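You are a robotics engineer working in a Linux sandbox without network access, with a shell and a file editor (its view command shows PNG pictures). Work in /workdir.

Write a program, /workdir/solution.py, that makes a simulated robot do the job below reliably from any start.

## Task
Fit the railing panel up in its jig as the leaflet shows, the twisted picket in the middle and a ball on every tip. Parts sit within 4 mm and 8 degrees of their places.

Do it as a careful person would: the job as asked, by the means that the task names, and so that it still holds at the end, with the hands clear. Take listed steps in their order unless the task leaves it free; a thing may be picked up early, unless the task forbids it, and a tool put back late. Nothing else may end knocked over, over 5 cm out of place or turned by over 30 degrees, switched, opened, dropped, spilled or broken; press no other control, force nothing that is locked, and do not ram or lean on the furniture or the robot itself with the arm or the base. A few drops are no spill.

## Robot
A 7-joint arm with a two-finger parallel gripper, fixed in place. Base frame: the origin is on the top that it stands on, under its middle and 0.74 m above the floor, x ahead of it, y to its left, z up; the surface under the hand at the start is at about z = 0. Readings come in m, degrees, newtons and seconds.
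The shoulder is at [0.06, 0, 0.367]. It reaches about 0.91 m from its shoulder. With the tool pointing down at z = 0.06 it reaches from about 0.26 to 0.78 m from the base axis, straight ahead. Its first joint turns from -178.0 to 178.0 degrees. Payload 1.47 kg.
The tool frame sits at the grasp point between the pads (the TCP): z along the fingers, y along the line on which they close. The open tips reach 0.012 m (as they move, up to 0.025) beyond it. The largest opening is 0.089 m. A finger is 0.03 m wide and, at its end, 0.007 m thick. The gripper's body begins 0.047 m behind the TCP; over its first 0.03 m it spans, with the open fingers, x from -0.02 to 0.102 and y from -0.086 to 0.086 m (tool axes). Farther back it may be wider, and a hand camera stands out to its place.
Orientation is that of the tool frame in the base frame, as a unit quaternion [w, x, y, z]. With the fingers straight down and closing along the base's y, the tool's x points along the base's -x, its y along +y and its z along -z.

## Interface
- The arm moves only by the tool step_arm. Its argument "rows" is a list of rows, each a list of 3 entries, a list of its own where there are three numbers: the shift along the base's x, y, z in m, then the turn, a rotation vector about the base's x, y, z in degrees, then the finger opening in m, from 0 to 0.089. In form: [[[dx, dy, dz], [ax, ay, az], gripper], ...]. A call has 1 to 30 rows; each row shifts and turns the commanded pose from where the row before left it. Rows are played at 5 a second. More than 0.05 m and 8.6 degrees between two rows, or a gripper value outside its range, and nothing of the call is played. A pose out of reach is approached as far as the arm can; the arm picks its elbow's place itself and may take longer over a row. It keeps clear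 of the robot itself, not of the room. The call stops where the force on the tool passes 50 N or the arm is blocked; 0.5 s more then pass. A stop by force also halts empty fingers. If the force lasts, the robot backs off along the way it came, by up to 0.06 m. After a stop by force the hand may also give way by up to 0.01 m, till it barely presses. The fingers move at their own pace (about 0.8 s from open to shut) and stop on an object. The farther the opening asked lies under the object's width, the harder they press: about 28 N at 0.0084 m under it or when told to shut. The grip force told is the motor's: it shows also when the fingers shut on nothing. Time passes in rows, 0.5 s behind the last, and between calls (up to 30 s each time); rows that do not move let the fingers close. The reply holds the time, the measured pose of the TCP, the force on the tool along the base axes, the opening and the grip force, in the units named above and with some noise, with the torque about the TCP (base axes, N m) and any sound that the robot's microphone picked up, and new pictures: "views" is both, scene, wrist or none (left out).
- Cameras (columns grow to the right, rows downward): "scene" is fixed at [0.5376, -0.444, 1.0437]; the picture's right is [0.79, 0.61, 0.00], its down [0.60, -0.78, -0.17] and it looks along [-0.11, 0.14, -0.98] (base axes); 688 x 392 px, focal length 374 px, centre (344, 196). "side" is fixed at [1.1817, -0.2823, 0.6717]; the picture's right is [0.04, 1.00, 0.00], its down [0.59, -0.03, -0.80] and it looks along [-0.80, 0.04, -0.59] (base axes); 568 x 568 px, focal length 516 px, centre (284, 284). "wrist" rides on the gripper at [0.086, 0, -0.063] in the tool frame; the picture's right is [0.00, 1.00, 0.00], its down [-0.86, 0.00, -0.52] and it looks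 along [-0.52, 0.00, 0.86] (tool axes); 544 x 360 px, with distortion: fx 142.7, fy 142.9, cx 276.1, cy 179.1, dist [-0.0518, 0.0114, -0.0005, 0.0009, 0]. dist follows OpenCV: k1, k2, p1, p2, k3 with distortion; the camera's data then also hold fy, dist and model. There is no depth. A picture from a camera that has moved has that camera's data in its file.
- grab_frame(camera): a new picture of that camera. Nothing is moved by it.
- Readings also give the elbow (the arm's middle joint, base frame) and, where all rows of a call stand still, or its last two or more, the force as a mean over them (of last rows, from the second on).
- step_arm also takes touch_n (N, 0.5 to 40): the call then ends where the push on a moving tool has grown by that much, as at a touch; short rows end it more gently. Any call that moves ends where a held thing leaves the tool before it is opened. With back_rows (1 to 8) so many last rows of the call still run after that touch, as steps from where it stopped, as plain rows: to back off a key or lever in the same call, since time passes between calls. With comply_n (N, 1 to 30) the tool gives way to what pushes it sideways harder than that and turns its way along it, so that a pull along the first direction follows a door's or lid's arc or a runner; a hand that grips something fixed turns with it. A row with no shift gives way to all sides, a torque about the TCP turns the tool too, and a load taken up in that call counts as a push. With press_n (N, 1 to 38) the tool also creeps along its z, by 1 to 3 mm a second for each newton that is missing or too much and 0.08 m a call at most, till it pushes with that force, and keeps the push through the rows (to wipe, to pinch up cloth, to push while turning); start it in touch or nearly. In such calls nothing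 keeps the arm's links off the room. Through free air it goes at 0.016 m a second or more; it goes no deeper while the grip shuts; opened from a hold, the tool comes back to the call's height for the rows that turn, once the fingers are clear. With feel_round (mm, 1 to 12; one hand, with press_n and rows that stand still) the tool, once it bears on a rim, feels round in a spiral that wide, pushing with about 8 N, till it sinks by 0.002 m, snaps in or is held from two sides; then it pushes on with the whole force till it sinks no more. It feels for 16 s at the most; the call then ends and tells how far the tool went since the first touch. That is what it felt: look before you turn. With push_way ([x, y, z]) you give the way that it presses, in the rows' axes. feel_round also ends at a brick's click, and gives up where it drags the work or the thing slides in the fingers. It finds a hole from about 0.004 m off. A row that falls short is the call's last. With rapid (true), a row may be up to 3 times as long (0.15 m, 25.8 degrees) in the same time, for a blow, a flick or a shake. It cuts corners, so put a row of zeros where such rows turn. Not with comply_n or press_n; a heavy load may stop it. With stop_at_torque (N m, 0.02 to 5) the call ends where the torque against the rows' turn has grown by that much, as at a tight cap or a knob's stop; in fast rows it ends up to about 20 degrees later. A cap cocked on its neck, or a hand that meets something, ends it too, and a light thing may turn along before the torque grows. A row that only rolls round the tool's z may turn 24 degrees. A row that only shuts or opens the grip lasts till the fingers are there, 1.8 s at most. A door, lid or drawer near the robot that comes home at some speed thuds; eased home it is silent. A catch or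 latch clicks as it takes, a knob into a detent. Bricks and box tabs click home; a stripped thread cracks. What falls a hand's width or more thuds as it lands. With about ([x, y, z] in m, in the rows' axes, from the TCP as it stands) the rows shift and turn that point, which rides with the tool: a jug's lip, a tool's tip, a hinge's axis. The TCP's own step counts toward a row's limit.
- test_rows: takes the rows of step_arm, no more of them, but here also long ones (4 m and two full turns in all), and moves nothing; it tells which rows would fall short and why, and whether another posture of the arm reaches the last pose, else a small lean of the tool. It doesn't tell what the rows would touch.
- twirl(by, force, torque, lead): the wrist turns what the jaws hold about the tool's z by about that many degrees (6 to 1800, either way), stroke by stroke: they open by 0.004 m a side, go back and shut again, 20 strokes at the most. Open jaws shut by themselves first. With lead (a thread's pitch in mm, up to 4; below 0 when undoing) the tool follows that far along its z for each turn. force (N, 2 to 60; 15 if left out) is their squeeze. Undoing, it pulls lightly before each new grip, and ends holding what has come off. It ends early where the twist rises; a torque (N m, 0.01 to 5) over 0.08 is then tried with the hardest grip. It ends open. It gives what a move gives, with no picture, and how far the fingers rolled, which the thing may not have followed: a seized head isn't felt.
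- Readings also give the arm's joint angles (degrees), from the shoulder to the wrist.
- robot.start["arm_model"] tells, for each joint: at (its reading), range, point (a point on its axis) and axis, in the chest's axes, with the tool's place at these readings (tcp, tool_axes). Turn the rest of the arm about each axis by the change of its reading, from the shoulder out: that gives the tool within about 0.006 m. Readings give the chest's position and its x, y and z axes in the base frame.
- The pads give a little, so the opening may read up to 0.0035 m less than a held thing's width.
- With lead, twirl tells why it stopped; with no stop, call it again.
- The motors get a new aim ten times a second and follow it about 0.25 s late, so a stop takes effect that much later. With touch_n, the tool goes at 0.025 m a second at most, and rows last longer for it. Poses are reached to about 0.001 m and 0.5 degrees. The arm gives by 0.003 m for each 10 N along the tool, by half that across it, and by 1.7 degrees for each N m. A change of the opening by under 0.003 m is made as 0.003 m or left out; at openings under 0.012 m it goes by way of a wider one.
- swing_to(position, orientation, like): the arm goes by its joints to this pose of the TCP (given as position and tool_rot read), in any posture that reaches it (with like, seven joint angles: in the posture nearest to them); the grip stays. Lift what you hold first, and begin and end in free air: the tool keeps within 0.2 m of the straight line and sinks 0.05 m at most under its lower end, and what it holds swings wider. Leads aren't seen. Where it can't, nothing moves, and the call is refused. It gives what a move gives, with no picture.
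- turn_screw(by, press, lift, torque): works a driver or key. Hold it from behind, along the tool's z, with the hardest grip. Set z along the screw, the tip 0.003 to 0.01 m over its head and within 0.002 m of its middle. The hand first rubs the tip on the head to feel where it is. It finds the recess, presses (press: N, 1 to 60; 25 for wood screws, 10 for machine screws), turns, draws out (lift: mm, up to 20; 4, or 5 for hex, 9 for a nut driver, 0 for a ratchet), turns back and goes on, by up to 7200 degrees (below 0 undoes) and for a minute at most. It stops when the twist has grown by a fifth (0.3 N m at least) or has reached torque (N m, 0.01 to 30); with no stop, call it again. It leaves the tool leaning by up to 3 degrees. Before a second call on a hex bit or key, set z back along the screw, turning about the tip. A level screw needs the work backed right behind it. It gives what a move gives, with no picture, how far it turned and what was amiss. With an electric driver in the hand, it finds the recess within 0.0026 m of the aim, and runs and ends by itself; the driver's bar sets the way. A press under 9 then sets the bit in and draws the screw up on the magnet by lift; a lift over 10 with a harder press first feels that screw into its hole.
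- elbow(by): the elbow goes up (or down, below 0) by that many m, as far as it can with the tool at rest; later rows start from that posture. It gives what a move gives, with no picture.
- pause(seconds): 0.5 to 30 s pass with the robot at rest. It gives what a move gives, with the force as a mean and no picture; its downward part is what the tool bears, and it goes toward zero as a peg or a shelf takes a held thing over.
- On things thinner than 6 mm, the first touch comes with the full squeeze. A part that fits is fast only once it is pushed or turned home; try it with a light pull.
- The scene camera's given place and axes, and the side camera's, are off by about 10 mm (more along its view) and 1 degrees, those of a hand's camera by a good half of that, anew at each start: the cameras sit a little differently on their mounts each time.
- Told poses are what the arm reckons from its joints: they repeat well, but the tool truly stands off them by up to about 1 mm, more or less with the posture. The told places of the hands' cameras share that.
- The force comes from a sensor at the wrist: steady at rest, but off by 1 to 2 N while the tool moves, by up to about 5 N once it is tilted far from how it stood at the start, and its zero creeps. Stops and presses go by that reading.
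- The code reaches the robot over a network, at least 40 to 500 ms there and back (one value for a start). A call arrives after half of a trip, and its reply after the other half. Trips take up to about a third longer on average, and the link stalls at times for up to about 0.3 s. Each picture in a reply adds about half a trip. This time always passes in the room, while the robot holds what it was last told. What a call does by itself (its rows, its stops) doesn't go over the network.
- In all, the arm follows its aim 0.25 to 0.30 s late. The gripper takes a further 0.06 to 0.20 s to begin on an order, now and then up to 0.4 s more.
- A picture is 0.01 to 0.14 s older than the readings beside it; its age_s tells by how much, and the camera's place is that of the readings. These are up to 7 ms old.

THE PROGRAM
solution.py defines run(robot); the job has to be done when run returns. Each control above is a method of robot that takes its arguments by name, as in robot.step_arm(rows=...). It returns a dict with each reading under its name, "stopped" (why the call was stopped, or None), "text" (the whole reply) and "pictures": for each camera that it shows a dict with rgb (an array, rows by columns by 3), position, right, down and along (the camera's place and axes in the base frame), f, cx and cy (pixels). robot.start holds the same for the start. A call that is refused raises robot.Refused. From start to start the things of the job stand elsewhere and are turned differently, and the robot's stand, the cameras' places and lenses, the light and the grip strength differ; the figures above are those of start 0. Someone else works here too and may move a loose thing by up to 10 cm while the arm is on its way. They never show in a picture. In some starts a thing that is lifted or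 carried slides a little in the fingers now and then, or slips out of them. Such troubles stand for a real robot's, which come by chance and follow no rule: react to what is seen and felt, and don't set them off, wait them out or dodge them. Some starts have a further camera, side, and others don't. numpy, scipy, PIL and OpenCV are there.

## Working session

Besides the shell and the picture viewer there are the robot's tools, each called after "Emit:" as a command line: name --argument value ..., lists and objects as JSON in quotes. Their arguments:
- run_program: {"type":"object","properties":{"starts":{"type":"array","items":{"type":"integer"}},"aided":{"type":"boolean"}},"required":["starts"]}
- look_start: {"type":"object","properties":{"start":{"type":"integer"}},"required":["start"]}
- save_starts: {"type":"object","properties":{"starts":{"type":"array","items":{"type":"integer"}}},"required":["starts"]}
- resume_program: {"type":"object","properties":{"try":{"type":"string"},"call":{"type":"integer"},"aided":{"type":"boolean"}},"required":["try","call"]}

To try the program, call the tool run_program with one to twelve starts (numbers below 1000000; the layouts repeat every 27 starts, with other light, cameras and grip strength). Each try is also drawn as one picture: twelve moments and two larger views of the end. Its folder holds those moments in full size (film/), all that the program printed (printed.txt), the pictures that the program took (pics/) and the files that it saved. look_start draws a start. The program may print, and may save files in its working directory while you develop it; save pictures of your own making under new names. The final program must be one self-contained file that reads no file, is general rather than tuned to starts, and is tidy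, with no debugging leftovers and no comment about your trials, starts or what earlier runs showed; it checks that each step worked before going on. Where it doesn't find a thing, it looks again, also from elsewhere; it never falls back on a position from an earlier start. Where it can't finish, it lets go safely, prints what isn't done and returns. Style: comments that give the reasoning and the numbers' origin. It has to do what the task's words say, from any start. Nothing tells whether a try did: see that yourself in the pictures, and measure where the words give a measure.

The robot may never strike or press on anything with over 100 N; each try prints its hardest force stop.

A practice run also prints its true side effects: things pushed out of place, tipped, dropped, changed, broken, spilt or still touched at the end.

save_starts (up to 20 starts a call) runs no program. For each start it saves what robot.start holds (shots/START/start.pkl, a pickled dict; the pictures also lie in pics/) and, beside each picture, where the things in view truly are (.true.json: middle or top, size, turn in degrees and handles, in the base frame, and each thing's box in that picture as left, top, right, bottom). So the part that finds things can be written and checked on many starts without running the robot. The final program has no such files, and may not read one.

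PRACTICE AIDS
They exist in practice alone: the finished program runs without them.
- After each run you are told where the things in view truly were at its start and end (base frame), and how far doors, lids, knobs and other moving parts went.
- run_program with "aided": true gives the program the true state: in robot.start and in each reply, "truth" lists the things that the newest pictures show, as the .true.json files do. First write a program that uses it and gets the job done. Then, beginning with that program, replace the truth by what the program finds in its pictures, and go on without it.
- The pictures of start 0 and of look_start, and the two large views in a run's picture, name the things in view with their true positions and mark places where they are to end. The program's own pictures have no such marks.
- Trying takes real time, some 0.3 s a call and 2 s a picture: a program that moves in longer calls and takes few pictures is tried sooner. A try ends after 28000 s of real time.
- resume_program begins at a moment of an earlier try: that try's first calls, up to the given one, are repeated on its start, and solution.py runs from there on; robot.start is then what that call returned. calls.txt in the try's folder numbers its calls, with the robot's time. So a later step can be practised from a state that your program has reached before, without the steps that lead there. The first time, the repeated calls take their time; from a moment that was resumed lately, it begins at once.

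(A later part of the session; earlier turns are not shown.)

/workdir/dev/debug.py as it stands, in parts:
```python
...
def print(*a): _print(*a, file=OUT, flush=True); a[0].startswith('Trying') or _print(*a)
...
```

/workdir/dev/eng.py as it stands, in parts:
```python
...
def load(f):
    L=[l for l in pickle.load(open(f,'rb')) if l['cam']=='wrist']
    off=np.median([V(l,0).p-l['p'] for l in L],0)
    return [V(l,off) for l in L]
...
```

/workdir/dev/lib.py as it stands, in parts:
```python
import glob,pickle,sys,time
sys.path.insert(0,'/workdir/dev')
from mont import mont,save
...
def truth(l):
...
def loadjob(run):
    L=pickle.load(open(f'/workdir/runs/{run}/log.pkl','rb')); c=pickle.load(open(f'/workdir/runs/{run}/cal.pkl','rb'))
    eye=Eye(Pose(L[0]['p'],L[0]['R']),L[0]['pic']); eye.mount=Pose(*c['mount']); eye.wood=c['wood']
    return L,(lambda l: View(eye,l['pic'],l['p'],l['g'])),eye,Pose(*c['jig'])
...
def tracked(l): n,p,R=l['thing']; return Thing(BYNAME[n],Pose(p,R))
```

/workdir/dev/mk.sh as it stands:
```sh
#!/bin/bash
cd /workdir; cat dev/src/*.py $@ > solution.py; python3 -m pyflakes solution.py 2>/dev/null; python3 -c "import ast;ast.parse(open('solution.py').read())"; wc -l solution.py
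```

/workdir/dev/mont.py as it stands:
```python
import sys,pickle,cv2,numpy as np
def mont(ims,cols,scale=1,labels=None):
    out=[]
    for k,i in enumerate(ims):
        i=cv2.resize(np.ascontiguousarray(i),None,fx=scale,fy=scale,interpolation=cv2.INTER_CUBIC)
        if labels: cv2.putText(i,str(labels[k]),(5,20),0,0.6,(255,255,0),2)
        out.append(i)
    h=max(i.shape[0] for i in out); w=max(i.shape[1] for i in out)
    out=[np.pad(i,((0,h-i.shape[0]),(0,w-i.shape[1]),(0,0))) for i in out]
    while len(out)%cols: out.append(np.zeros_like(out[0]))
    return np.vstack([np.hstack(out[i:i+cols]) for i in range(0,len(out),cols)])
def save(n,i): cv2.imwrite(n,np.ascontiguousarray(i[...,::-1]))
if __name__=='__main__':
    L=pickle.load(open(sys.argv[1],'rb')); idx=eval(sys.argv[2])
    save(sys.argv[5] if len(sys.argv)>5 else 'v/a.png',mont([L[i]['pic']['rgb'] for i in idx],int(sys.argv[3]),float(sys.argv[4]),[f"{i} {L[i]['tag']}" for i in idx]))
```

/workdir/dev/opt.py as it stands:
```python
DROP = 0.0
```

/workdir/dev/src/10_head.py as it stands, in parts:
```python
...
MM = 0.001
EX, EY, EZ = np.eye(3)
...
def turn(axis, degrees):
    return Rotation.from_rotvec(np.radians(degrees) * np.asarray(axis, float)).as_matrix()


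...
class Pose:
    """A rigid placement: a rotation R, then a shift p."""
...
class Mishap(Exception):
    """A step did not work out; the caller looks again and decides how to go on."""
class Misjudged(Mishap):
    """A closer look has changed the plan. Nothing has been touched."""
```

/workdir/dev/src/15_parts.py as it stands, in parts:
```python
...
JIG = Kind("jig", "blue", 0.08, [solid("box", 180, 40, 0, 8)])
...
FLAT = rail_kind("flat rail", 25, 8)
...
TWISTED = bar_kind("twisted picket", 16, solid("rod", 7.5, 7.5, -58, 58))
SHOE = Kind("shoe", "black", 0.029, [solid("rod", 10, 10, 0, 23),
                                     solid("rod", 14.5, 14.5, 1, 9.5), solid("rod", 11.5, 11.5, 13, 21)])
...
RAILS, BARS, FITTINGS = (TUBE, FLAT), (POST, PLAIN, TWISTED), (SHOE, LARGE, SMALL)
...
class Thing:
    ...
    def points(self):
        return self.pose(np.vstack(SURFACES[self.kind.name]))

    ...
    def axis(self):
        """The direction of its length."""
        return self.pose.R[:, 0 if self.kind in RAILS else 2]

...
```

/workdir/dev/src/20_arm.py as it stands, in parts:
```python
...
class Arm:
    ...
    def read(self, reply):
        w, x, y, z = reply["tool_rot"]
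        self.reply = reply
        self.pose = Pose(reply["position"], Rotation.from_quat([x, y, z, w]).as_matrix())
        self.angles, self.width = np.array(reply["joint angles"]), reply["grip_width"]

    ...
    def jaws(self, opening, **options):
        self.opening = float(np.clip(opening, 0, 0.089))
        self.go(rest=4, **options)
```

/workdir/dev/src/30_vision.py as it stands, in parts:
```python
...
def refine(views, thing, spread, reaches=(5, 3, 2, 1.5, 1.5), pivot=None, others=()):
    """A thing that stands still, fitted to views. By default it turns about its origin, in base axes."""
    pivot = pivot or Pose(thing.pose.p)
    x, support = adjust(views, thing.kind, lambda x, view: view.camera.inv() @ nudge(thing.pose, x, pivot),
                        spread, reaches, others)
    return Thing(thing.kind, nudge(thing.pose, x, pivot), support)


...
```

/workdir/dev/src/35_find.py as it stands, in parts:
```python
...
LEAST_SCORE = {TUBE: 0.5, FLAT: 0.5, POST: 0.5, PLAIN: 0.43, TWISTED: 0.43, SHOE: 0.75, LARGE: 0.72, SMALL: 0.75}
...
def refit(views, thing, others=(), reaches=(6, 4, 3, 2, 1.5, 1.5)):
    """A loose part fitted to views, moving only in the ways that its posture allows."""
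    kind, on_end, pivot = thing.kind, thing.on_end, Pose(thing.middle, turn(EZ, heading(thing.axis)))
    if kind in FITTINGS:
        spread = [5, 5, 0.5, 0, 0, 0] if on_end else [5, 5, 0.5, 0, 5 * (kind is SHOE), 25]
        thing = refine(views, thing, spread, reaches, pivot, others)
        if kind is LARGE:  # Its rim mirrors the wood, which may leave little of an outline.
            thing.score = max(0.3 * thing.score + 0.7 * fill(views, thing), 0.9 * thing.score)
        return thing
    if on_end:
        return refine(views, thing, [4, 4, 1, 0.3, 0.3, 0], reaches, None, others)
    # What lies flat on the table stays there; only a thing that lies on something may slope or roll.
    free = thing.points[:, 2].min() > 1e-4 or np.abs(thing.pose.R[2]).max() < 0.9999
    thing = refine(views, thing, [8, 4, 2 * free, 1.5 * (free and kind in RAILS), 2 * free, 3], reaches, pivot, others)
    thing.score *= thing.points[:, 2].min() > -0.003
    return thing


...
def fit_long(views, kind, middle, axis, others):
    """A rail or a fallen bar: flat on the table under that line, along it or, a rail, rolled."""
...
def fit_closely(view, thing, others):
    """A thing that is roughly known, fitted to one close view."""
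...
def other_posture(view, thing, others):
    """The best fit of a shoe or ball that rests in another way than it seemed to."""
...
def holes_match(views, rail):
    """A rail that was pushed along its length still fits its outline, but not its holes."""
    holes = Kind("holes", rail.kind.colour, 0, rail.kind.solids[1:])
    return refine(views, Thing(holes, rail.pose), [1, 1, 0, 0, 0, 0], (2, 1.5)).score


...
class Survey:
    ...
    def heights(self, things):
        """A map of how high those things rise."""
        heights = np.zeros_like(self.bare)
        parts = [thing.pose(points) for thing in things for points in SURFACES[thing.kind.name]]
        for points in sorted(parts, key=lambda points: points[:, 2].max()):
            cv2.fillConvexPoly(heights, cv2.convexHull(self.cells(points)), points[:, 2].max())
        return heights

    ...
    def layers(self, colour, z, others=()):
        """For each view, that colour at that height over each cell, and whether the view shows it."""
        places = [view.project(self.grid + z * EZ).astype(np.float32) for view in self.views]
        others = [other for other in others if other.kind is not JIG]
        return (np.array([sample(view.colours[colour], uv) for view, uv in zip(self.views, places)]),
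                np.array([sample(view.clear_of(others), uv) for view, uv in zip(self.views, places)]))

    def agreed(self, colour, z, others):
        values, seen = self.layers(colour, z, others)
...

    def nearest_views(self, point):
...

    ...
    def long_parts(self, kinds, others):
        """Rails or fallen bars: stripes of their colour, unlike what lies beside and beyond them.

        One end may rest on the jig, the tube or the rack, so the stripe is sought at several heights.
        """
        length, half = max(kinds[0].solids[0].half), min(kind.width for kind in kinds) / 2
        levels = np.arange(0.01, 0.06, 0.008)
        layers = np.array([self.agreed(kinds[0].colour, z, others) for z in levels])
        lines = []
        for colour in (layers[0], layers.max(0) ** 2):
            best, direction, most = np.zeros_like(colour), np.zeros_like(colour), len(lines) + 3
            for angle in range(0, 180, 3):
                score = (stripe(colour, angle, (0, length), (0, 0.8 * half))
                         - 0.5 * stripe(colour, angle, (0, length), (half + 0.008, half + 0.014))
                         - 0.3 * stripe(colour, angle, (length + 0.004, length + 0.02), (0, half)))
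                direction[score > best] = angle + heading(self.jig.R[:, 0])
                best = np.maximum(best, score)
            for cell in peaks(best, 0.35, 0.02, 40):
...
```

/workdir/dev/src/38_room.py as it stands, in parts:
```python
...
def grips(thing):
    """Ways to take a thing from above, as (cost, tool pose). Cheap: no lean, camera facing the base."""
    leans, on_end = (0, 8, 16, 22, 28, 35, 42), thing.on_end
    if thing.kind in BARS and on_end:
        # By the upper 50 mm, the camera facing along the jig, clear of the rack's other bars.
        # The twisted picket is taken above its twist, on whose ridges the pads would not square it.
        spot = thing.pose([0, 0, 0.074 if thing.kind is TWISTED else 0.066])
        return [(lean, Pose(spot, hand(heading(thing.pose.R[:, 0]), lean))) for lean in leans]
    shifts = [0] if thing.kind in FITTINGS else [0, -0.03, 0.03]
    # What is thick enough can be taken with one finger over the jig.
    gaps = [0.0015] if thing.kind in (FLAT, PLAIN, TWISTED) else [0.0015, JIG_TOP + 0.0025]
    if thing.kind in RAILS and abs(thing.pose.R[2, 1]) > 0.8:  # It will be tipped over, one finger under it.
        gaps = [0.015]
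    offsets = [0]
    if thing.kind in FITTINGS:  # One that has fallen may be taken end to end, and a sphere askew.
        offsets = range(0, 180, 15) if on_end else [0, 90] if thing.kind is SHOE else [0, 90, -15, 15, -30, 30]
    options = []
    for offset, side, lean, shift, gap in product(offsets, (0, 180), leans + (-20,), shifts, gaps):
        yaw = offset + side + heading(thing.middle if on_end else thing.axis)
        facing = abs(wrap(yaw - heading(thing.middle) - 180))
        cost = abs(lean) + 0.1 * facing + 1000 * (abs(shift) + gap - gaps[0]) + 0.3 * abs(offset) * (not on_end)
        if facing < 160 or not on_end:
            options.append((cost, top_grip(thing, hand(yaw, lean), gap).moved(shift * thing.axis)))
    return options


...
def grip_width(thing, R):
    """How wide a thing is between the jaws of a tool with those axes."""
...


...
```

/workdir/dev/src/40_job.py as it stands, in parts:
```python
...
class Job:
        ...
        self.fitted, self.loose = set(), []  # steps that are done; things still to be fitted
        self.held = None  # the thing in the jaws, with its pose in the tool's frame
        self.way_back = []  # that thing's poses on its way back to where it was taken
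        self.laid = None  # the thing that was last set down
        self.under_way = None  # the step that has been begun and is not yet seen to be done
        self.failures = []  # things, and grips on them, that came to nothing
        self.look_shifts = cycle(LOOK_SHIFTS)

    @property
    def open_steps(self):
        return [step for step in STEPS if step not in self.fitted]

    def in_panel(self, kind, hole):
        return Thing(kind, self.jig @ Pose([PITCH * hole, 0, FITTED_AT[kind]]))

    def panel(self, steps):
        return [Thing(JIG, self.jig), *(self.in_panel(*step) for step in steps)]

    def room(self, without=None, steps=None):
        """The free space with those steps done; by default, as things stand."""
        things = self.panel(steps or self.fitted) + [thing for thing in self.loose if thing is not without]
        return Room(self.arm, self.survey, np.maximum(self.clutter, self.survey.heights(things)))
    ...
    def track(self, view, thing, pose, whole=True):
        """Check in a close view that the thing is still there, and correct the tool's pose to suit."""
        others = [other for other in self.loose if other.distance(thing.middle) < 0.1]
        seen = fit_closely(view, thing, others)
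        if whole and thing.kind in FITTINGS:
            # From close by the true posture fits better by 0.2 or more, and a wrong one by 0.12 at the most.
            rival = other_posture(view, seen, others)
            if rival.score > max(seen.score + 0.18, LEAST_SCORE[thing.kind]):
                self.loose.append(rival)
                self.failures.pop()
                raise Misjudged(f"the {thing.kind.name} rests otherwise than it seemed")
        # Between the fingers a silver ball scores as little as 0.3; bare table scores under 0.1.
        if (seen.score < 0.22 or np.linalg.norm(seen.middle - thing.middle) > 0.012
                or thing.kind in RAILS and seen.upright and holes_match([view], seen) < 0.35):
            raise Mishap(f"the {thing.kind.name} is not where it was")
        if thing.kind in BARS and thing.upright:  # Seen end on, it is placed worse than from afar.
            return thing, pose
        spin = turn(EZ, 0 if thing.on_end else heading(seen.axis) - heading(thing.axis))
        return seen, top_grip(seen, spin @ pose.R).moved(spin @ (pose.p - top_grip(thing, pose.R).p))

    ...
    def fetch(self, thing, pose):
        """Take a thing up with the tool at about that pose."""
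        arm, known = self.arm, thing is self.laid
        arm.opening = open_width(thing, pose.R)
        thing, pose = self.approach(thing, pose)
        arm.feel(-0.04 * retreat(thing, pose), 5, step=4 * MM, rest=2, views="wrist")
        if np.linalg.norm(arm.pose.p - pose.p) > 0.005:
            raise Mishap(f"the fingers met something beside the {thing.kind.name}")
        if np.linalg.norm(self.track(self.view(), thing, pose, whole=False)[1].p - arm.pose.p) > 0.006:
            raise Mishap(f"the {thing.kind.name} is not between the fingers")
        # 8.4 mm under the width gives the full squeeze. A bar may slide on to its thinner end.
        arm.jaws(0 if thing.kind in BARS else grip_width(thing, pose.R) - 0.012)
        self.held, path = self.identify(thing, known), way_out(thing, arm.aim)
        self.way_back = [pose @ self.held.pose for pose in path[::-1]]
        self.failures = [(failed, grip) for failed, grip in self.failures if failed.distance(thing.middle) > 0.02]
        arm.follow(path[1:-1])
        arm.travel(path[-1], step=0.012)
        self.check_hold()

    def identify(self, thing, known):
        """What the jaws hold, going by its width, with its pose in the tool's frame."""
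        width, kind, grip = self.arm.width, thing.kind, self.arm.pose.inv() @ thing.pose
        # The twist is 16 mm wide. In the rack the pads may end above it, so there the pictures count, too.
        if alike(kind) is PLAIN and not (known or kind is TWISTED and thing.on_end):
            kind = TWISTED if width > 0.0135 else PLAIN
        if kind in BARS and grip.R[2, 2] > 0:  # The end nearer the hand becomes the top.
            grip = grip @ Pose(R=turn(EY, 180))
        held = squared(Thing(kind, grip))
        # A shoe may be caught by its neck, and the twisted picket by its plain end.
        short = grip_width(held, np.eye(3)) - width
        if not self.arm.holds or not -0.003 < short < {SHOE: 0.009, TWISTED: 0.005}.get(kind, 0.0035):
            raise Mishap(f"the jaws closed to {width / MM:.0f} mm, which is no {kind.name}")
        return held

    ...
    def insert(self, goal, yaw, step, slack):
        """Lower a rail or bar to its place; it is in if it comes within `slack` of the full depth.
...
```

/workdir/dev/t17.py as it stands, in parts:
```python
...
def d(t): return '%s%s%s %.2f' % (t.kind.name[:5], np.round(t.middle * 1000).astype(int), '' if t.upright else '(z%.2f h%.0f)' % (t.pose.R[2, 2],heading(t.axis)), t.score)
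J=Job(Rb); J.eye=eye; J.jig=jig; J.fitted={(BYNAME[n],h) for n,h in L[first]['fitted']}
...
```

View /tmp/b.png

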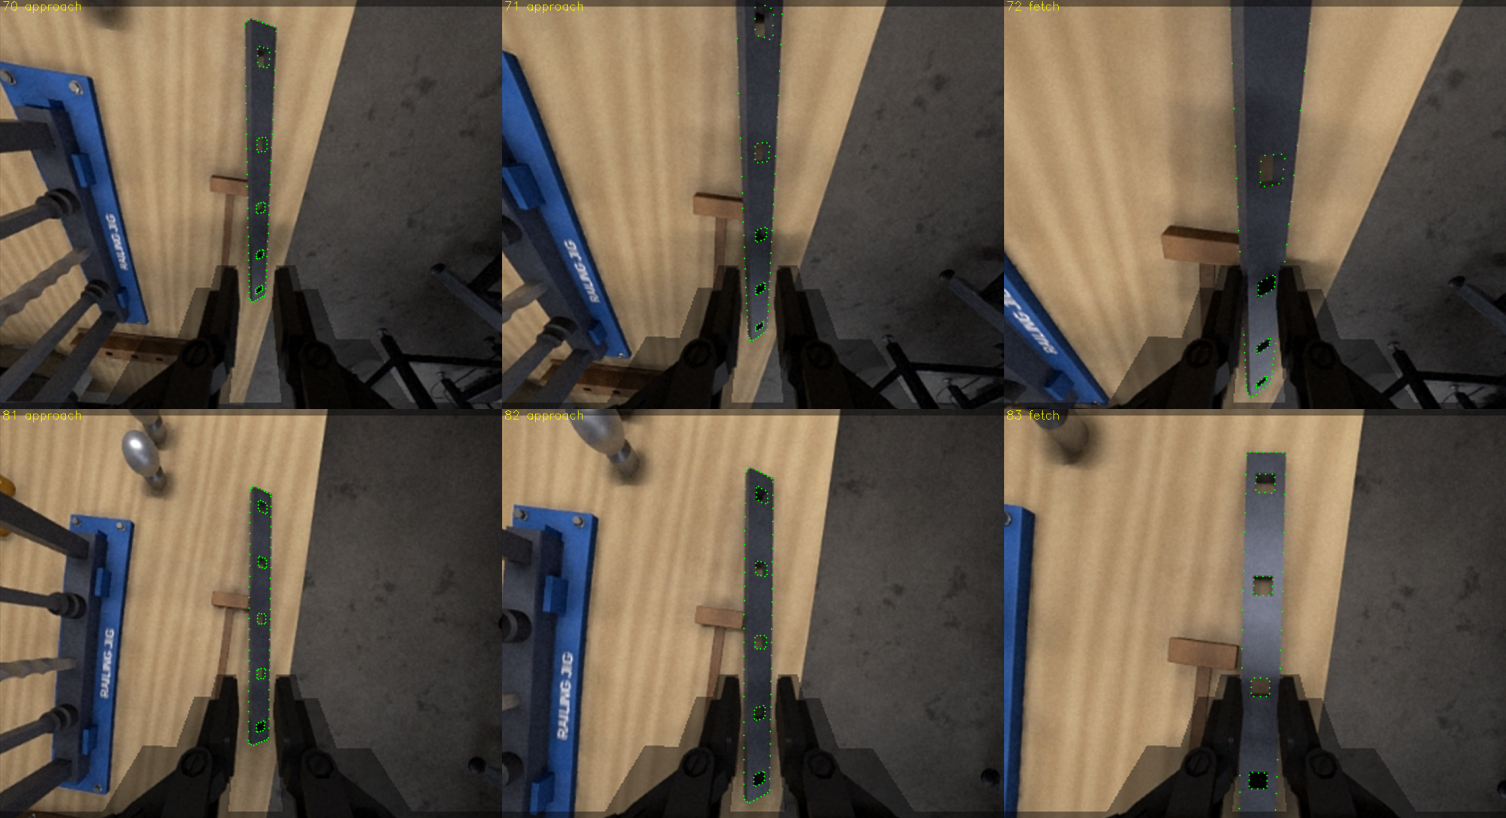

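View /tmp/a.png

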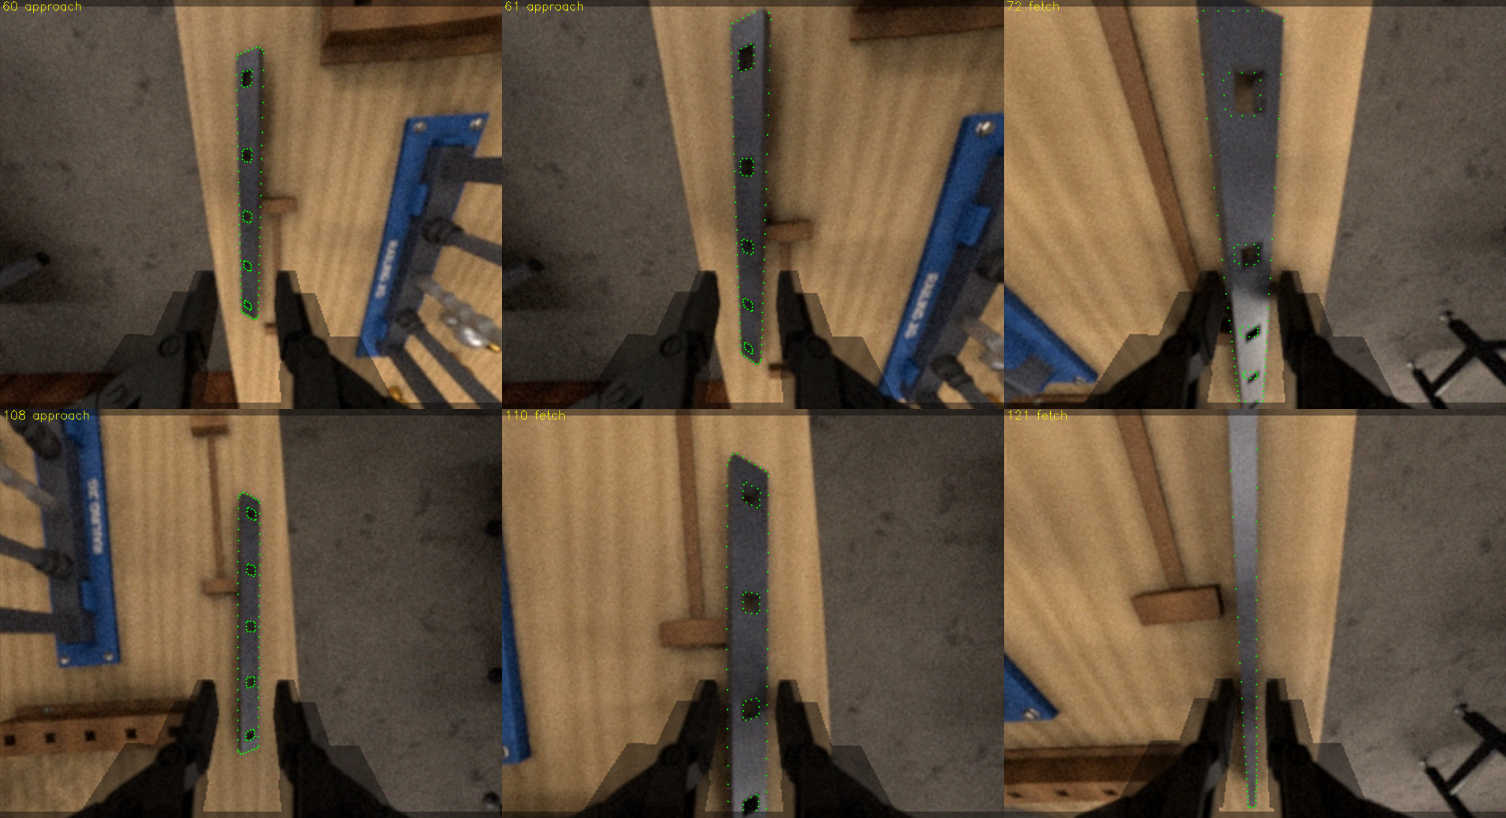

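```bash
cd /workdir/dev && export OMP_NUM_THREADS=1 && cat > t53.py <<'E'
from lib import *
for run in sys.argv[1:]:
  L,mk,eye,jig=loadjob(run); bad=0;n=0
  for i,l in enumerate(L):
    if 'thing' in l and 'rail' in l['thing'][0]:
        v=mk(l); t=tracked(l); s=fit_closely(v,t,[]); tr=[x for x in truth(l) if x.kind is t.kind]
        if not tr: continue
        tr=tr[0].t; tilt=np.degrees(np.arccos(abs(s.pose.R[2,2]))); e=(s.middle-tr['centre'])*1000; n+=1; tt=min(tr['tilt'],180-tr['tilt'])
        if abs(tilt-tt)>7 or np.abs(e).max()>2.5 or s.score<.4: bad+=1; print(run,i,l['tag'],t.kind.name,'%.2f holes %.2f tilt %.0f true %.0f'%(s.score,holes_match([v],s),tilt,tt),e.round(1))
  print(run,bad,'of',n)
E
R="039_start95 039_start97 039_start103 038_start70 031_start41 039_start102 039_start83 038_start56"
python3 t53.py $R; python3 - <<'E'
import sys; sys.path.insert(0,'/workdir/dev'); from ed import *
cut(F,"    # What lies flat on the table stays there;","    thing.score *= thing.points",'''    # What lies level on the table stays so; only a thing that lies on something may sink or slope.
    free = thing.points[:, 2].min() > MM or abs(thing.axis[2]) > 0.01
    rolls = kind in RAILS and (free or np.abs(thing.pose.R[2]).max() < 0.9999)
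    thing = refine(views, thing, [8, 4, 2 * free, 2 * rolls, 2 * free, 3], reaches, pivot, others)
''')
E
echo; python3 t53.py $R
```

```text
039_start95 72 fetch flat rail 0.37 holes 0.21 tilt 0 true 36 [-1.1 -0.1 -2.7]
039_start95 82 approach flat rail 0.45 holes 0.36 tilt 2 true 36 [-0.7 -0.5 -3.1]
039_start95 91 approach flat rail 0.00 holes 0.61 tilt 37 true 32 [-1.2 -0.6 -4. ]
039_start95 121 fetch flat rail 0.88 holes 0.00 tilt 90 true 90 [-3.9 -0.3 -0.5]
039_start95 4 of 20
039_start97 15 approach tube rail 0.78 holes 0.63 tilt 0 true 0 [2.7 0.1 0. ]
039_start97 1 of 14
039_start103 0 of 6
038_start70 26 approach tube rail 0.44 holes 0.00 tilt 90 true 0 [44.7 -0.9  5. ]
038_start70 1 of 23
031_start41 29 approach tube rail 0.92 holes 0.00 tilt 90 true 90 [-3.3  0.6  0. ]
031_start41 31 approach tube rail 0.18 holes 0.30 tilt 0 true 90 [ -3.6 -14.9  -5. ]
031_start41 44 approach tube rail 0.94 holes 0.00 tilt 90 true 90 [-3.1  0.6  0. ]
031_start41 46 approach tube rail 0.17 holes 0.30 tilt nan true 90 [ -5.2 -16.6  -5. ]
031_start41 59 approach tube rail 0.53 holes 0.29 tilt 90 true 90 [27.2  6.   0. ]
031_start41 60 fetch tube rail 0.78 holes 0.00 tilt 90 true 90 [28.   5.8  0. ]
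031_start41 61 approach tube rail 0.16 holes 0.27 tilt 0 true 90 [ 23.3 -18.9  -5. ]
031_start41 73 approach tube rail 1.00 holes 0.00 tilt 90 true 90 [-3.1  1.4  0. ]
031_start41 74 approach tube rail 0.95 holes 0.00 tilt 90 true 90 [-4.1  1.6  0. ]
031_start41 75 fetch tube rail 0.59 holes 0.00 tilt 90 true 90 [-2.9  0.9  0. ]
031_start41 76 approach tube rail 0.21 holes 0.39 tilt 37 true 90 [ -4.1 -19.9   1.9]
031_start41 89 approach tube rail 0.95 holes 0.00 tilt 90 true 90 [-2.6  0.2  0. ]
031_start41 91 approach tube rail 0.69 holes 0.37 tilt 90 true 90 [-3.2  0.3  0. ]
031_start41 106 approach tube rail 0.19 holes 0.29 tilt 0 true 90 [-17.5 -11.9  -5. ]
031_start41 121 approach tube rail 0.30 holes 0.25 tilt 39 true 90 [ 3.3 -7.2  5. ]
031_start41 136 approach tube rail 0.38 holes 0.23 tilt 38 true 90 [ 1.8 -5.5  5.2]
031_start41 151 approach tube rail 0.18 holes 0.29 tilt 0 true 90 [-16.9 -11.9  -5. ]
031_start41 166 approach tube rail 0.19 holes 0.29 tilt 0 true 90 [-17.3 -11.5  -5. ]
031_start41 181 approach tube rail 0.19 holes 0.30 tilt 0 true 90 [-15.6 -11.9  -5. ]
031_start41 194 approach tube rail 0.92 holes 0.00 tilt 90 true 90 [-2.6  1.3  0. ]
031_start41 196 approach tube rail 0.18 holes 0.28 tilt nan true 90 [-11.7 -17.2  -5. ]
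031_start41 211 approach tube rail 0.18 holes 0.29 tilt nan true 90 [-16.1 -12.3  -5. ]
031_start41 226 approach tube rail 0.36 holes 0.23 tilt 38 true 90 [ 3.3 -5.9  5.4]
031_start41 241 approach tube rail 1.00 holes 0.00 tilt 90 true 90 [-2.6  2.   0. ]
031_start41 256 approach tube rail 0.18 holes 0.31 tilt 0 true 90 [-15.5 -12.3  -5. ]
031_start41 269 approach tube rail 0.92 holes 0.00 tilt 90 true 90 [-2.6  0.8  0. ]
031_start41 271 approach tube rail 0.19 holes 0.29 tilt nan true 90 [-12.6 -17.9  -5. ]
031_start41 272 approach tube rail 0.95 holes 0.00 tilt 89 true 90 [3.1 1.8 1.7]
031_start41 273 fetch tube rail 0.93 holes 0.00 tilt 90 true 90 [3.6 1.3 2.4]
031_start41 274 approach tube rail 0.18 holes 0.30 tilt 0 true 90 [  6.9 -15.1  -5. ]
031_start41 289 approach tube rail 0.30 holes 0.32 tilt 40 true 90 [ 3.2 -5.5  5. ]
031_start41 290 approach tube rail 0.65 holes 0.30 tilt 89 true 90 [5.2 1.4 3.5]
031_start41 291 fetch tube rail 0.93 holes 0.00 tilt 90 true 90 [5.6 1.1 2.5]
031_start41 292 approach tube rail 0.19 holes 0.29 tilt nan true 90 [-15.4  16.4  -5. ]
031_start41 304 approach tube rail 1.00 holes 0.00 tilt 90 true 90 [-2.9  0.6  0. ]
031_start41 305 approach tube rail 0.98 holes 0.00 tilt 90 true 90 [-3.9  0.7  0. ]
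031_start41 306 fetch tube rail 0.67 holes 0.00 tilt 90 true 90 [-2.7  0.4  0. ]
031_start41 307 approach tube rail 0.16 holes 0.28 tilt nan true 90 [ 4.7 17.3 -5. ]
031_start41 320 approach tube rail 0.99 holes 0.00 tilt 90 true 90 [-3.   0.4  0. ]
031_start41 322 approach tube rail 0.16 holes 0.29 tilt 0 true 90 [ -6.3 -15.2  -5. ]
031_start41 352 approach tube rail 0.30 holes 0.26 tilt 39 true 90 [ 1.1 -6.   4.6]
031_start41 353 approach tube rail 0.96 holes 0.00 tilt 89 true 90 [ 8.8 -0.5  3.2]
031_start41 354 fetch tube rail 0.93 holes 0.00 tilt 90 true 90 [ 9.  -0.9  2.6]
031_start41 355 approach tube rail 0.18 holes 0.29 tilt 0 true 90 [  5.9 -14.4  -5. ]
031_start41 368 approach tube rail 0.95 holes 0.00 tilt 90 true 90 [-4.1  0.8  0. ]
031_start41 369 fetch tube rail 0.85 holes 0.00 tilt 90 true 90 [-3.1  0.9  0. ]
031_start41 370 approach tube rail 0.18 holes 0.31 tilt 0 true 90 [-12.1 -16.3  -5. ]
031_start41 383 approach tube rail 0.97 holes 0.00 tilt 90 true 90 [-4.7 -0.1  0. ]
031_start41 384 fetch tube rail 0.71 holes 0.00 tilt 90 true 90 [-8.5 -0.7  0. ]
031_start41 385 approach tube rail 0.16 holes 0.30 tilt 0 true 90 [-17.8 -11.9  -5. ]
031_start41 400 approach tube rail 1.00 holes 0.00 tilt 90 true 90 [-2.8  1.7  0. ]
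031_start41 415 approach tube rail 1.00 holes 0.00 tilt 90 true 90 [-3.7  1.9  0. ]
031_start41 430 approach tube rail 1.00 holes 0.00 tilt 90 true 90 [-2.9  2.3  0. ]
031_start41 445 approach tube rail 0.31 holes 0.20 tilt 38 true 90 [ 1.8 -4.8  4.1]
031_start41 54 of 124
039_start102 0 of 8
039_start83 16 fetch tube rail 0.83 holes 0.77 tilt 13 true 0 [0.9 2.2 3.3]
039_start83 62 fetch flat rail 0.43 holes 0.11 tilt 0 true 0 [-31.1   1.5   0. ]
039_start83 73 fetch flat rail 0.83 holes 0.78 tilt 15 true 0 [0.5 0.2 2.2]
039_start83 3 of 9
038_start56 15 approach tube rail 0.96 holes 0.96 tilt 10 true 0 [-0.4  1.9  1.5]
038_start56 16 fetch tube rail 0.63 holes 0.71 tilt 0 true 0 [65.   5.   1.8]
038_start56 33 approach tube rail 0.91 holes 0.90 tilt 9 true 0 [-0.8 -0.6  1.5]
038_start56 3 of 6

039_start95 121 fetch flat rail 0.88 holes 0.00 tilt 90 true 90 [-3.9 -0.3 -0.5]
039_start95 1 of 20
039_start97 15 approach tube rail 0.78 holes 0.63 tilt 0 true 0 [2.7 0.1 0. ]
039_start97 1 of 14
039_start103 0 of 6
038_start70 26 approach tube rail 0.44 holes 0.00 tilt 90 true 0 [44.7 -0.9  5. ]
038_start70 1 of 23
031_start41 29 approach tube rail 0.92 holes 0.00 tilt 90 true 90 [-3.3  0.6  0. ]
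031_start41 31 approach tube rail 0.18 holes 0.30 tilt 0 true 90 [ -3.6 -14.9  -5. ]
031_start41 44 approach tube rail 0.94 holes 0.00 tilt 90 true 90 [-3.1  0.6  0. ]
031_start41 46 approach tube rail 0.17 holes 0.30 tilt nan true 90 [ -5.2 -16.6  -5. ]
031_start41 59 approach tube rail 0.53 holes 0.29 tilt 90 true 90 [27.2  6.   0. ]
031_start41 60 fetch tube rail 0.78 holes 0.00 tilt 90 true 90 [28.   5.8  0. ]
031_start41 61 approach tube rail 0.16 holes 0.27 tilt 0 true 90 [ 23.3 -18.9  -5. ]
031_start41 73 approach tube rail 1.00 holes 0.00 tilt 90 true 90 [-3.1  1.4  0. ]
031_start41 74 approach tube rail 0.95 holes 0.00 tilt 90 true 90 [-4.1  1.6  0. ]
031_start41 75 fetch tube rail 0.59 holes 0.00 tilt 90 true 90 [-2.9  0.9  0. ]
031_start41 76 approach tube rail 0.22 holes 0.39 tilt 37 true 90 [ -4.5 -19.9   2. ]
031_start41 89 approach tube rail 0.95 holes 0.00 tilt 90 true 90 [-2.6  0.2  0. ]
031_start41 91 approach tube rail 0.69 holes 0.37 tilt 90 true 90 [-3.2  0.3  0. ]
031_start41 106 approach tube rail 0.19 holes 0.29 tilt 0 true 90 [-17.5 -11.9  -5. ]
031_start41 121 approach tube rail 0.29 holes 0.18 tilt 40 true 90 [-1.1 -5.5  2. ]
031_start41 136 approach tube rail 0.19 holes 0.28 tilt 0 true 90 [-15.8 -12.4  -5. ]
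031_start41 151 approach tube rail 0.18 holes 0.29 tilt 0 true 90 [-16.9 -11.9  -5. ]
031_start41 166 approach tube rail 0.19 holes 0.29 tilt 0 true 90 [-17.3 -11.5  -5. ]
031_start41 181 approach tube rail 0.19 holes 0.30 tilt 0 true 90 [-15.6 -11.9  -5. ]
031_start41 194 approach tube rail 0.92 holes 0.00 tilt 90 true 90 [-2.6  1.3  0. ]
031_start41 196 approach tube rail 0.18 holes 0.28 tilt nan true 90 [-11.7 -17.2  -5. ]
031_start41 211 approach tube rail 0.18 holes 0.29 tilt nan true 90 [-16.1 -12.3  -5. ]
031_start41 226 approach tube rail 0.33 holes 0.20 tilt 39 true 90 [ 0.4 -4.7  2. ]
031_start41 241 approach tube rail 1.00 holes 0.00 tilt 90 true 90 [-2.6  2.   0. ]
031_start41 256 approach tube rail 0.18 holes 0.31 tilt 0 true 90 [-15.5 -12.3  -5. ]
031_start41 269 approach tube rail 0.92 holes 0.00 tilt 90 true 90 [-2.6  0.8  0. ]
031_start41 271 approach tube rail 0.19 holes 0.29 tilt nan true 90 [-12.6 -17.9  -5. ]
031_start41 272 approach tube rail 0.95 holes 0.00 tilt 89 true 90 [3.3 1.8 1.9]
031_start41 273 fetch tube rail 0.93 holes 0.00 tilt 90 true 90 [3.6 1.3 2.4]
031_start41 274 approach tube rail 0.18 holes 0.30 tilt 0 true 90 [  6.9 -15.1  -5. ]
031_start41 289 approach tube rail 0.36 holes 0.19 tilt 39 true 90 [ 1.3 -5.2  2. ]
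031_start41 290 approach tube rail 0.67 holes 0.30 tilt 88 true 90 [5.6 1.5 3.8]
031_start41 291 fetch tube rail 0.93 holes 0.00 tilt 90 true 90 [5.6 1.1 2.5]
031_start41 292 approach tube rail 0.19 holes 0.29 tilt nan true 90 [-15.4  16.4  -5. ]
031_start41 304 approach tube rail 1.00 holes 0.00 tilt 90 true 90 [-2.9  0.6  0. ]
031_start41 305 approach tube rail 0.98 holes 0.00 tilt 90 true 90 [-3.9  0.7  0. ]
031_start41 306 fetch tube rail 0.67 holes 0.00 tilt 90 true 90 [-2.7  0.4  0. ]
031_start41 307 approach tube rail 0.29 holes 0.32 tilt 42 true 90 [0.5 7.4 2. ]
031_start41 320 approach tube rail 0.99 holes 0.00 tilt 90 true 90 [-3.   0.4  0. ]
031_start41 322 approach tube rail 0.34 holes 0.33 tilt 39 true 90 [ 0.2 -4.5  2. ]
031_start41 352 approach tube rail 0.28 holes 0.23 tilt 40 true 90 [-0.2 -4.9  2. ]
031_start41 353 approach tube rail 0.96 holes 0.00 tilt 89 true 90 [ 9.2 -0.6  3.4]
031_start41 354 fetch tube rail 0.93 holes 0.00 tilt 90 true 90 [ 9.  -0.9  2.6]
031_start41 355 approach tube rail 0.18 holes 0.29 tilt 0 true 90 [  5.9 -14.4  -5. ]
031_start41 368 approach tube rail 0.95 holes 0.00 tilt 90 true 90 [-4.1  0.8  0. ]
031_start41 369 fetch tube rail 0.85 holes 0.00 tilt 90 true 90 [-3.1  0.9  0. ]
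031_start41 370 approach tube rail 0.18 holes 0.31 tilt 0 true 90 [-12.1 -16.3  -5. ]
031_start41 383 approach tube rail 0.97 holes 0.00 tilt 90 true 90 [-4.7 -0.1  0. ]
031_start41 384 fetch tube rail 0.71 holes 0.00 tilt 90 true 90 [-8.5 -0.7  0. ]
031_start41 385 approach tube rail 0.16 holes 0.30 tilt 0 true 90 [-17.8 -11.9  -5. ]
031_start41 400 approach tube rail 1.00 holes 0.00 tilt 90 true 90 [-2.8  1.7  0. ]
031_start41 415 approach tube rail 1.00 holes 0.00 tilt 90 true 90 [-3.7  1.9  0. ]
031_start41 430 approach tube rail 1.00 holes 0.00 tilt 90 true 90 [-2.9  2.3  0. ]
031_start41 445 approach tube rail 0.34 holes 0.21 tilt 39 true 90 [ 0.8 -4.3  2. ]
031_start41 54 of 124
039_start102 0 of 8
039_start83 62 fetch flat rail 0.43 holes 0.11 tilt 0 true 0 [-31.1   1.5   0. ]
039_start83 73 fetch flat rail 0.81 holes 0.78 tilt 12 true 0 [1.1 0.3 3.7]
039_start83 2 of 9
038_start56 16 fetch tube rail 0.63 holes 0.71 tilt 0 true 0 [64.8  5.   1.5]
038_start56 33 approach tube rail 0.92 holes 0.83 tilt 5 true 0 [ 0.6 -0.6  4.1]
038_start56 2 of 6/workdir/dev/t53.py:8: RuntimeWarning: invalid value encountered in arccos
  tr=tr[0].t; tilt=np.degrees(np.arccos(abs(s.pose.R[2,2]))); e=(s.middle-tr['centre'])*1000; n+=1; tt=min(tr['tilt'],180-tr['tilt'])
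/workdir/dev/t53.py:8: RuntimeWarning: invalid value encountered in arccos
  tr=tr[0].t; tilt=np.degrees(np.arccos(abs(s.pose.R[2,2]))); e=(s.middle-tr['centre'])*1000; n+=1; tt=min(tr['tilt'],180-tr['tilt'])
```

```bash
cd /workdir/dev && export OMP_NUM_THREADS=1 && python3 - <<'E'
import sys; sys.path.insert(0,'/workdir/dev'); from ed import *
sub(P,'''    @property
    def axis(self):''','''    @property
    def on_edge(self):
        return self.kind in RAILS and abs(self.pose.R[2, 1]) > 0.8

    @property
    def axis(self):''')
sub(R,"    if thing.kind in RAILS and abs(thing.pose.R[2, 1]) > 0.8:  # It will","    if thing.on_edge:  # It will")
cut(J,"        if whole and thing.kind in FITTINGS:","        if thing.kind in BARS and thing.upright:  # Seen end on",'''        turned = seen.on_edge != thing.on_edge
        if whole and (turned or thing.kind in FITTINGS):
            # From close by the true posture fits better by 0.2 or more, and a wrong one by 0.12 at the most.
            rival = seen if turned else other_posture(view, seen, others)
            if rival.score > (0.6 if turned else max(seen.score + 0.18, LEAST_SCORE[thing.kind])):
                self.loose.append(rival)
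                self.failures[-1] = (thing, Pose())  # The grip is not to blame.
                raise Misjudged(f"the {thing.kind.name} rests otherwise than it seemed")
        # Between the fingers a silver ball scores as little as 0.3; bare table scores under 0.1.
        if (turned or seen.score < 0.22 or np.linalg.norm(seen.middle - thing.middle) > 0.012
                or thing.kind in RAILS and seen.upright and holes_match([view], seen) < 0.35):
            raise Mishap(f"the {thing.kind.name} is not where it was")
''')
sub(J,'''        # 8.4 mm under the width gives the full squeeze. A bar may slide on to its thinner end.
        arm.jaws(0 if thing.kind in BARS else grip_width(thing, pose.R) - 0.012)
''','''        # 8.4 mm under the width gives the full squeeze. A bar may slide on to its thinner end,
        # and a rail that lies askew may turn on edge.
        arm.jaws(grip_width(thing, pose.R) - 0.012 if thing.kind in FITTINGS else 0)
''')
cut(J,"        # A shoe may be caught by its neck,","            raise Mishap(f\"the jaws closed to",'''        # A shoe may be caught by its neck, the twisted picket by its plain end and a leaning rail on edge.
        most = 0.02 if kind in RAILS and not thing.upright else {SHOE: 0.009, TWISTED: 0.005}.get(kind, 0.0035)
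        if not self.arm.holds or not -0.003 < grip_width(held, np.eye(3)) - width < most:
''')
E
sed -n '/    def identify/,/    def check_hold/p' src/40_job.py; cd ..; dev/mk.sh dev/opt.py dev/debug.py
```

```text
    def identify(self, thing, known):
        """What the jaws hold, going by its width, with its pose in the tool's frame."""
        width, kind, grip = self.arm.width, thing.kind, self.arm.pose.inv() @ thing.pose
        # The twist is 16 mm wide. In the rack the pads may end above it, so there the pictures count, too.
        if alike(kind) is PLAIN and not (known or kind is TWISTED and thing.on_end):
            kind = TWISTED if width > 0.0135 else PLAIN
        if kind in BARS and grip.R[2, 2] > 0:  # The end nearer the hand becomes the top.
            grip = grip @ Pose(R=turn(EY, 180))
        held = squared(Thing(kind, grip))
        # A shoe may be caught by its neck, the twisted picket by its plain end and a leaning rail on edge.
        most = 0.02 if kind in RAILS and not thing.upright else {SHOE: 0.009, TWISTED: 0.005}.get(kind, 0.0035)
        if not self.arm.holds or not -0.003 < grip_width(held, np.eye(3)) - width < most:
            raise Mishap(f"the jaws closed to {width / MM:.0f} mm, which is no {kind.name}")
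        return held

    def check_hold(self):
1974 solution.py
```

```bash
cd /workdir/dev && export OMP_NUM_THREADS=1 && grep -n "UNSEEN\|ROUND" ../runs/038_start70/dbg.txt | tail -8 | cut -c1-150; python3 - <<'E'
import pickle
L=pickle.load(open('/workdir/runs/038_start70/log.pkl','rb')); print(len(L),[ (i,l['tag']) for i,l in enumerate(L)][-27:])
E
```

```text
139:[c506 v144] ROUND 5s kept 5 of 5; missing 1; 
140:[c506 v144]    UNSEEN punched flat rail [0.511, -0.356, 0.013] -6.0 90
141:[c525 v152] ROUND 5s kept 5 of 5; missing 1; 
142:[c525 v152]    UNSEEN punched flat rail [0.511, -0.356, 0.013] -6.0 90
143:[c543 v160] ROUND 6s kept 5 of 5; missing 1; 
144:[c543 v160]    UNSEEN punched flat rail [0.511, -0.356, 0.013] -6.0 90
145:[c562 v168] ROUND 6s kept 5 of 5; missing 1; 
146:[c562 v168]    UNSEEN punched flat rail [0.511, -0.356, 0.013] -6.0 90
169 [(142, 'look_round'), (143, 'look_round'), (144, 'look_round'), (145, 'look_round'), (146, 'look_round'), (147, 'look_round'), (148, 'look_round'), (149, 'look_round'), (150, 'look_round'), (151, 'look_round'), (152, 'look_round'), (153, 'look_round'), (154, 'look_round'), (155, 'look_round'), (156, 'look_round'), (157, 'look_round'), (158, 'look_round'), (159, 'look_round'), (160, 'look_round'), (161, 'look_round'), (162, 'look_round'), (163, 'look_round'), (164, 'look_round'), (165, 'look_round'), (166, 'look_round'), (167, 'look_round'), (168, 'look_round')]
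```

```bash
cd /workdir/dev && export OMP_NUM_THREADS=1 && cat > t54.py <<'E'
import sys; a=sys.argv[1:]; sys.argv=['x',a[0],a[1]]
exec(open('t17.py').read())
S=J.survey; others=J.panel(J.fitted)+[t for t in J.loose if t.kind is not FLAT]
ims=[S.agreed('steel',z,others) for z in (.01,.018,.026)]; ims.append(np.max([S.agreed('steel',z,others) for z in np.arange(.01,.06,.008)],0)**2)
im=np.vstack([np.hstack([i[::-1][200:380,130:400] for i in ims[k:k+2]]) for k in (0,2)]); cv2.imwrite('/tmp/a.png',cv2.resize((im*255).astype(np.uint8),None,fx=2,fy=2))
tr=[t for l in L[first:first+8] for t in l['truth'] if 'flat' in t['name']][0]; c=np.array(tr['centre'])
r=fit_long(S.nearest_views(c),FLAT,c,turn(EZ,tr['yaw'])@EX,[o for o in others if o.kind is not JIG]); print('true guess',d(r))
E
python3 t54.py 038_start70 137 | cut -c1-250
```

```text
  cand: small[ 634 -127   29] 1.07; small[ 753 -128   29] 1.07; small[ 586 -126   30] 1.06; large[ 667 -326   35] 1.05; large[ 725 -317   35] 1.03
  cand: flat [520  39  41] 0.24; flat [635  54  12](z0.00 h176) 0.15
  cand: 
5s new: 
UNSEEN punched flat rail [0.511, -0.356, 0.013] -6.0 90
true guess flat [ 510 -356   13](z0.00 h-6) 0.90
```

View /tmp/a.png

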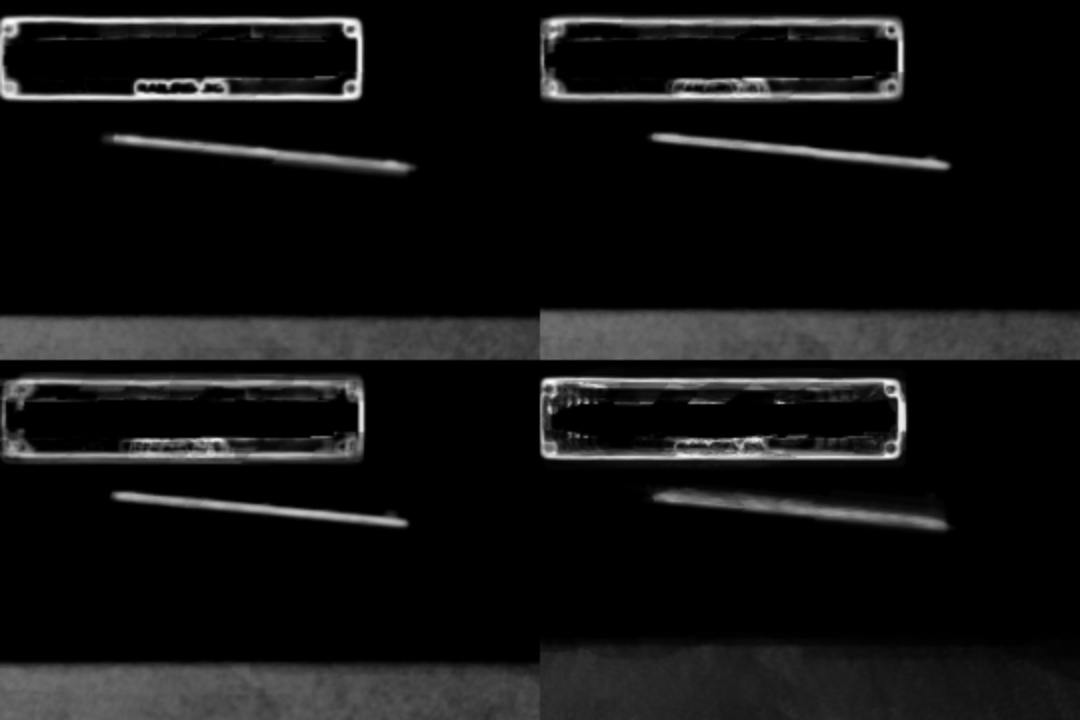

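```bash
cd /workdir/dev && export OMP_NUM_THREADS=1 && python3 - <<'E'
import sys; sys.path.insert(0,'/workdir/dev'); from ed import *
sub(F,'''        One end may rest on the jig, the tube or the rack, so the stripe is sought at several heights.
        """
        length, half = max(kinds[0].solids[0].half), min(kind.width for kind in kinds) / 2
''','''        It is sought on the table; at all heights, as one end may rest on something; and narrow, as if on edge.
        """
        length, width = max(kinds[0].solids[0].half), min(kind.width for kind in kinds)
''')
sub(F,"        for colour in (layers[0], layers.max(0) ** 2):","        for colour, half in ((layers[0], width / 2), (layers.max(0) ** 2, width / 2), (layers[2], 0.005)):")
E
python3 t54.py 038_start70 137 | cut -c1-250; python3 t17.py 039_start97 6 | cut -c1-330;  python3 t17.py 039_start95 6 | cut -c1-330
```

```text
  cand: small[ 634 -127   29] 1.07; small[ 753 -128   29] 1.07; small[ 586 -126   30] 1.06; large[ 667 -326   35] 1.05; large[ 725 -317   35] 1.03
  cand: flat [ 510 -356   12](z0.00 h174) 0.65; flat [520  45  34] 0.26; flat [520  39  41] 0.24; flat [635  54  12](z0.00 h176) 0.15
  cand: 
7s new: flat [ 510 -356   12](z0.00 h174) 0.65
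true guess flat [ 510 -356   13](z0.00 h-6) 0.90
  cand: 
  cand: plain[ 170 -274   95] 0.90; end p[ 171 -375   98] 0.90; end p[ 170 -324   97] 0.85; end p[ 170 -325   98] 0.81; plain[ 170 -223   95] 0.70; plain[ 170 -174   96] 0.67; plain[ 155 -322   94] 0.44
  cand: tube [ 439 -366   10] 0.75; tube [ 439 -366   10] 0.75; tube [ 439 -366   10] 0.75; flat [ 510 -471   13](z0.00 h8) 0.65; flat [ 510 -470   13](z0.00 h8) 0.64; flat [ 510 -471   13](z0.00 h8) 0.64; flat [ 439 -367   15] 0.62
  cand: small[ 635 -128   29] 0.99; shoe[ 658 -264   12] 0.99; small[ 754 -130   29] 0.99; large[ 667 -326   34] 0.97; small[ 587 -126   29] 0.95; large[ 726 -318   34] 0.95; shoe[ 730 -462   12] 0.88
28s new: plain[ 170 -274   95] 0.90; end p[ 171 -375   98] 0.90; end p[ 170 -324   97] 0.85; twist[ 170 -223   95] 0.70; plain[ 170 -174   96] 0.67; tube [ 439 -366   10] 0.75; flat [ 510 -471   13](z0.00 h8) 0.65; small[ 635 -128   29] 0.99; shoe[ 658 -264   12] 0.99; small[ 754 -130   29] 0.99; large[ 667 -326   34] 0.97; smal
  cand: 
  cand: end p[ 172 -374   99] 0.78; end p[ 170 -324   98] 0.77; plain[ 170 -274   95] 0.77; plain[ 170 -224   95] 0.70; plain[ 170 -175   95] 0.68; end p[ 170 -375   98] 0.66; plain[ 164 -372   94] 0.50
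  cand: tube [ 466 -396   10] 0.71; tube [ 466 -396   10] 0.70; tube [ 466 -396   10] 0.70; flat [ 466 -395   17] 0.63; flat [ 466 -395   17] 0.63; flat [ 466 -395   17] 0.63; flat [ 343 -471   11](z0.78 h176) 0.61
  cand: shoe[ 667 -395   10] 1.00; small[ 628 -129   29] 1.00; small[ 559 -114   29] 0.99; shoe[ 798 -271   10] 0.99; large[ 650 -302   34] 0.97; small[ 725 -206   29] 0.96; large[ 735 -294   34] 0.91
30s new: end p[ 172 -374   99] 0.78; end p[ 170 -324   98] 0.77; plain[ 170 -274   95] 0.77; twist[ 170 -224   95] 0.70; plain[ 170 -175   95] 0.68; tube [ 466 -396   10] 0.71; flat [ 343 -471   11](z0.78 h176) 0.61; shoe[ 667 -395   10] 1.00; small[ 628 -129   29] 1.00; small[ 559 -114   29] 0.99; shoe[ 798 -271   10] 0.99; lar
```

```bash
cd /workdir && dev/mk.sh dev/opt.py dev/debug.py
```

```text
1974 solution.py
```

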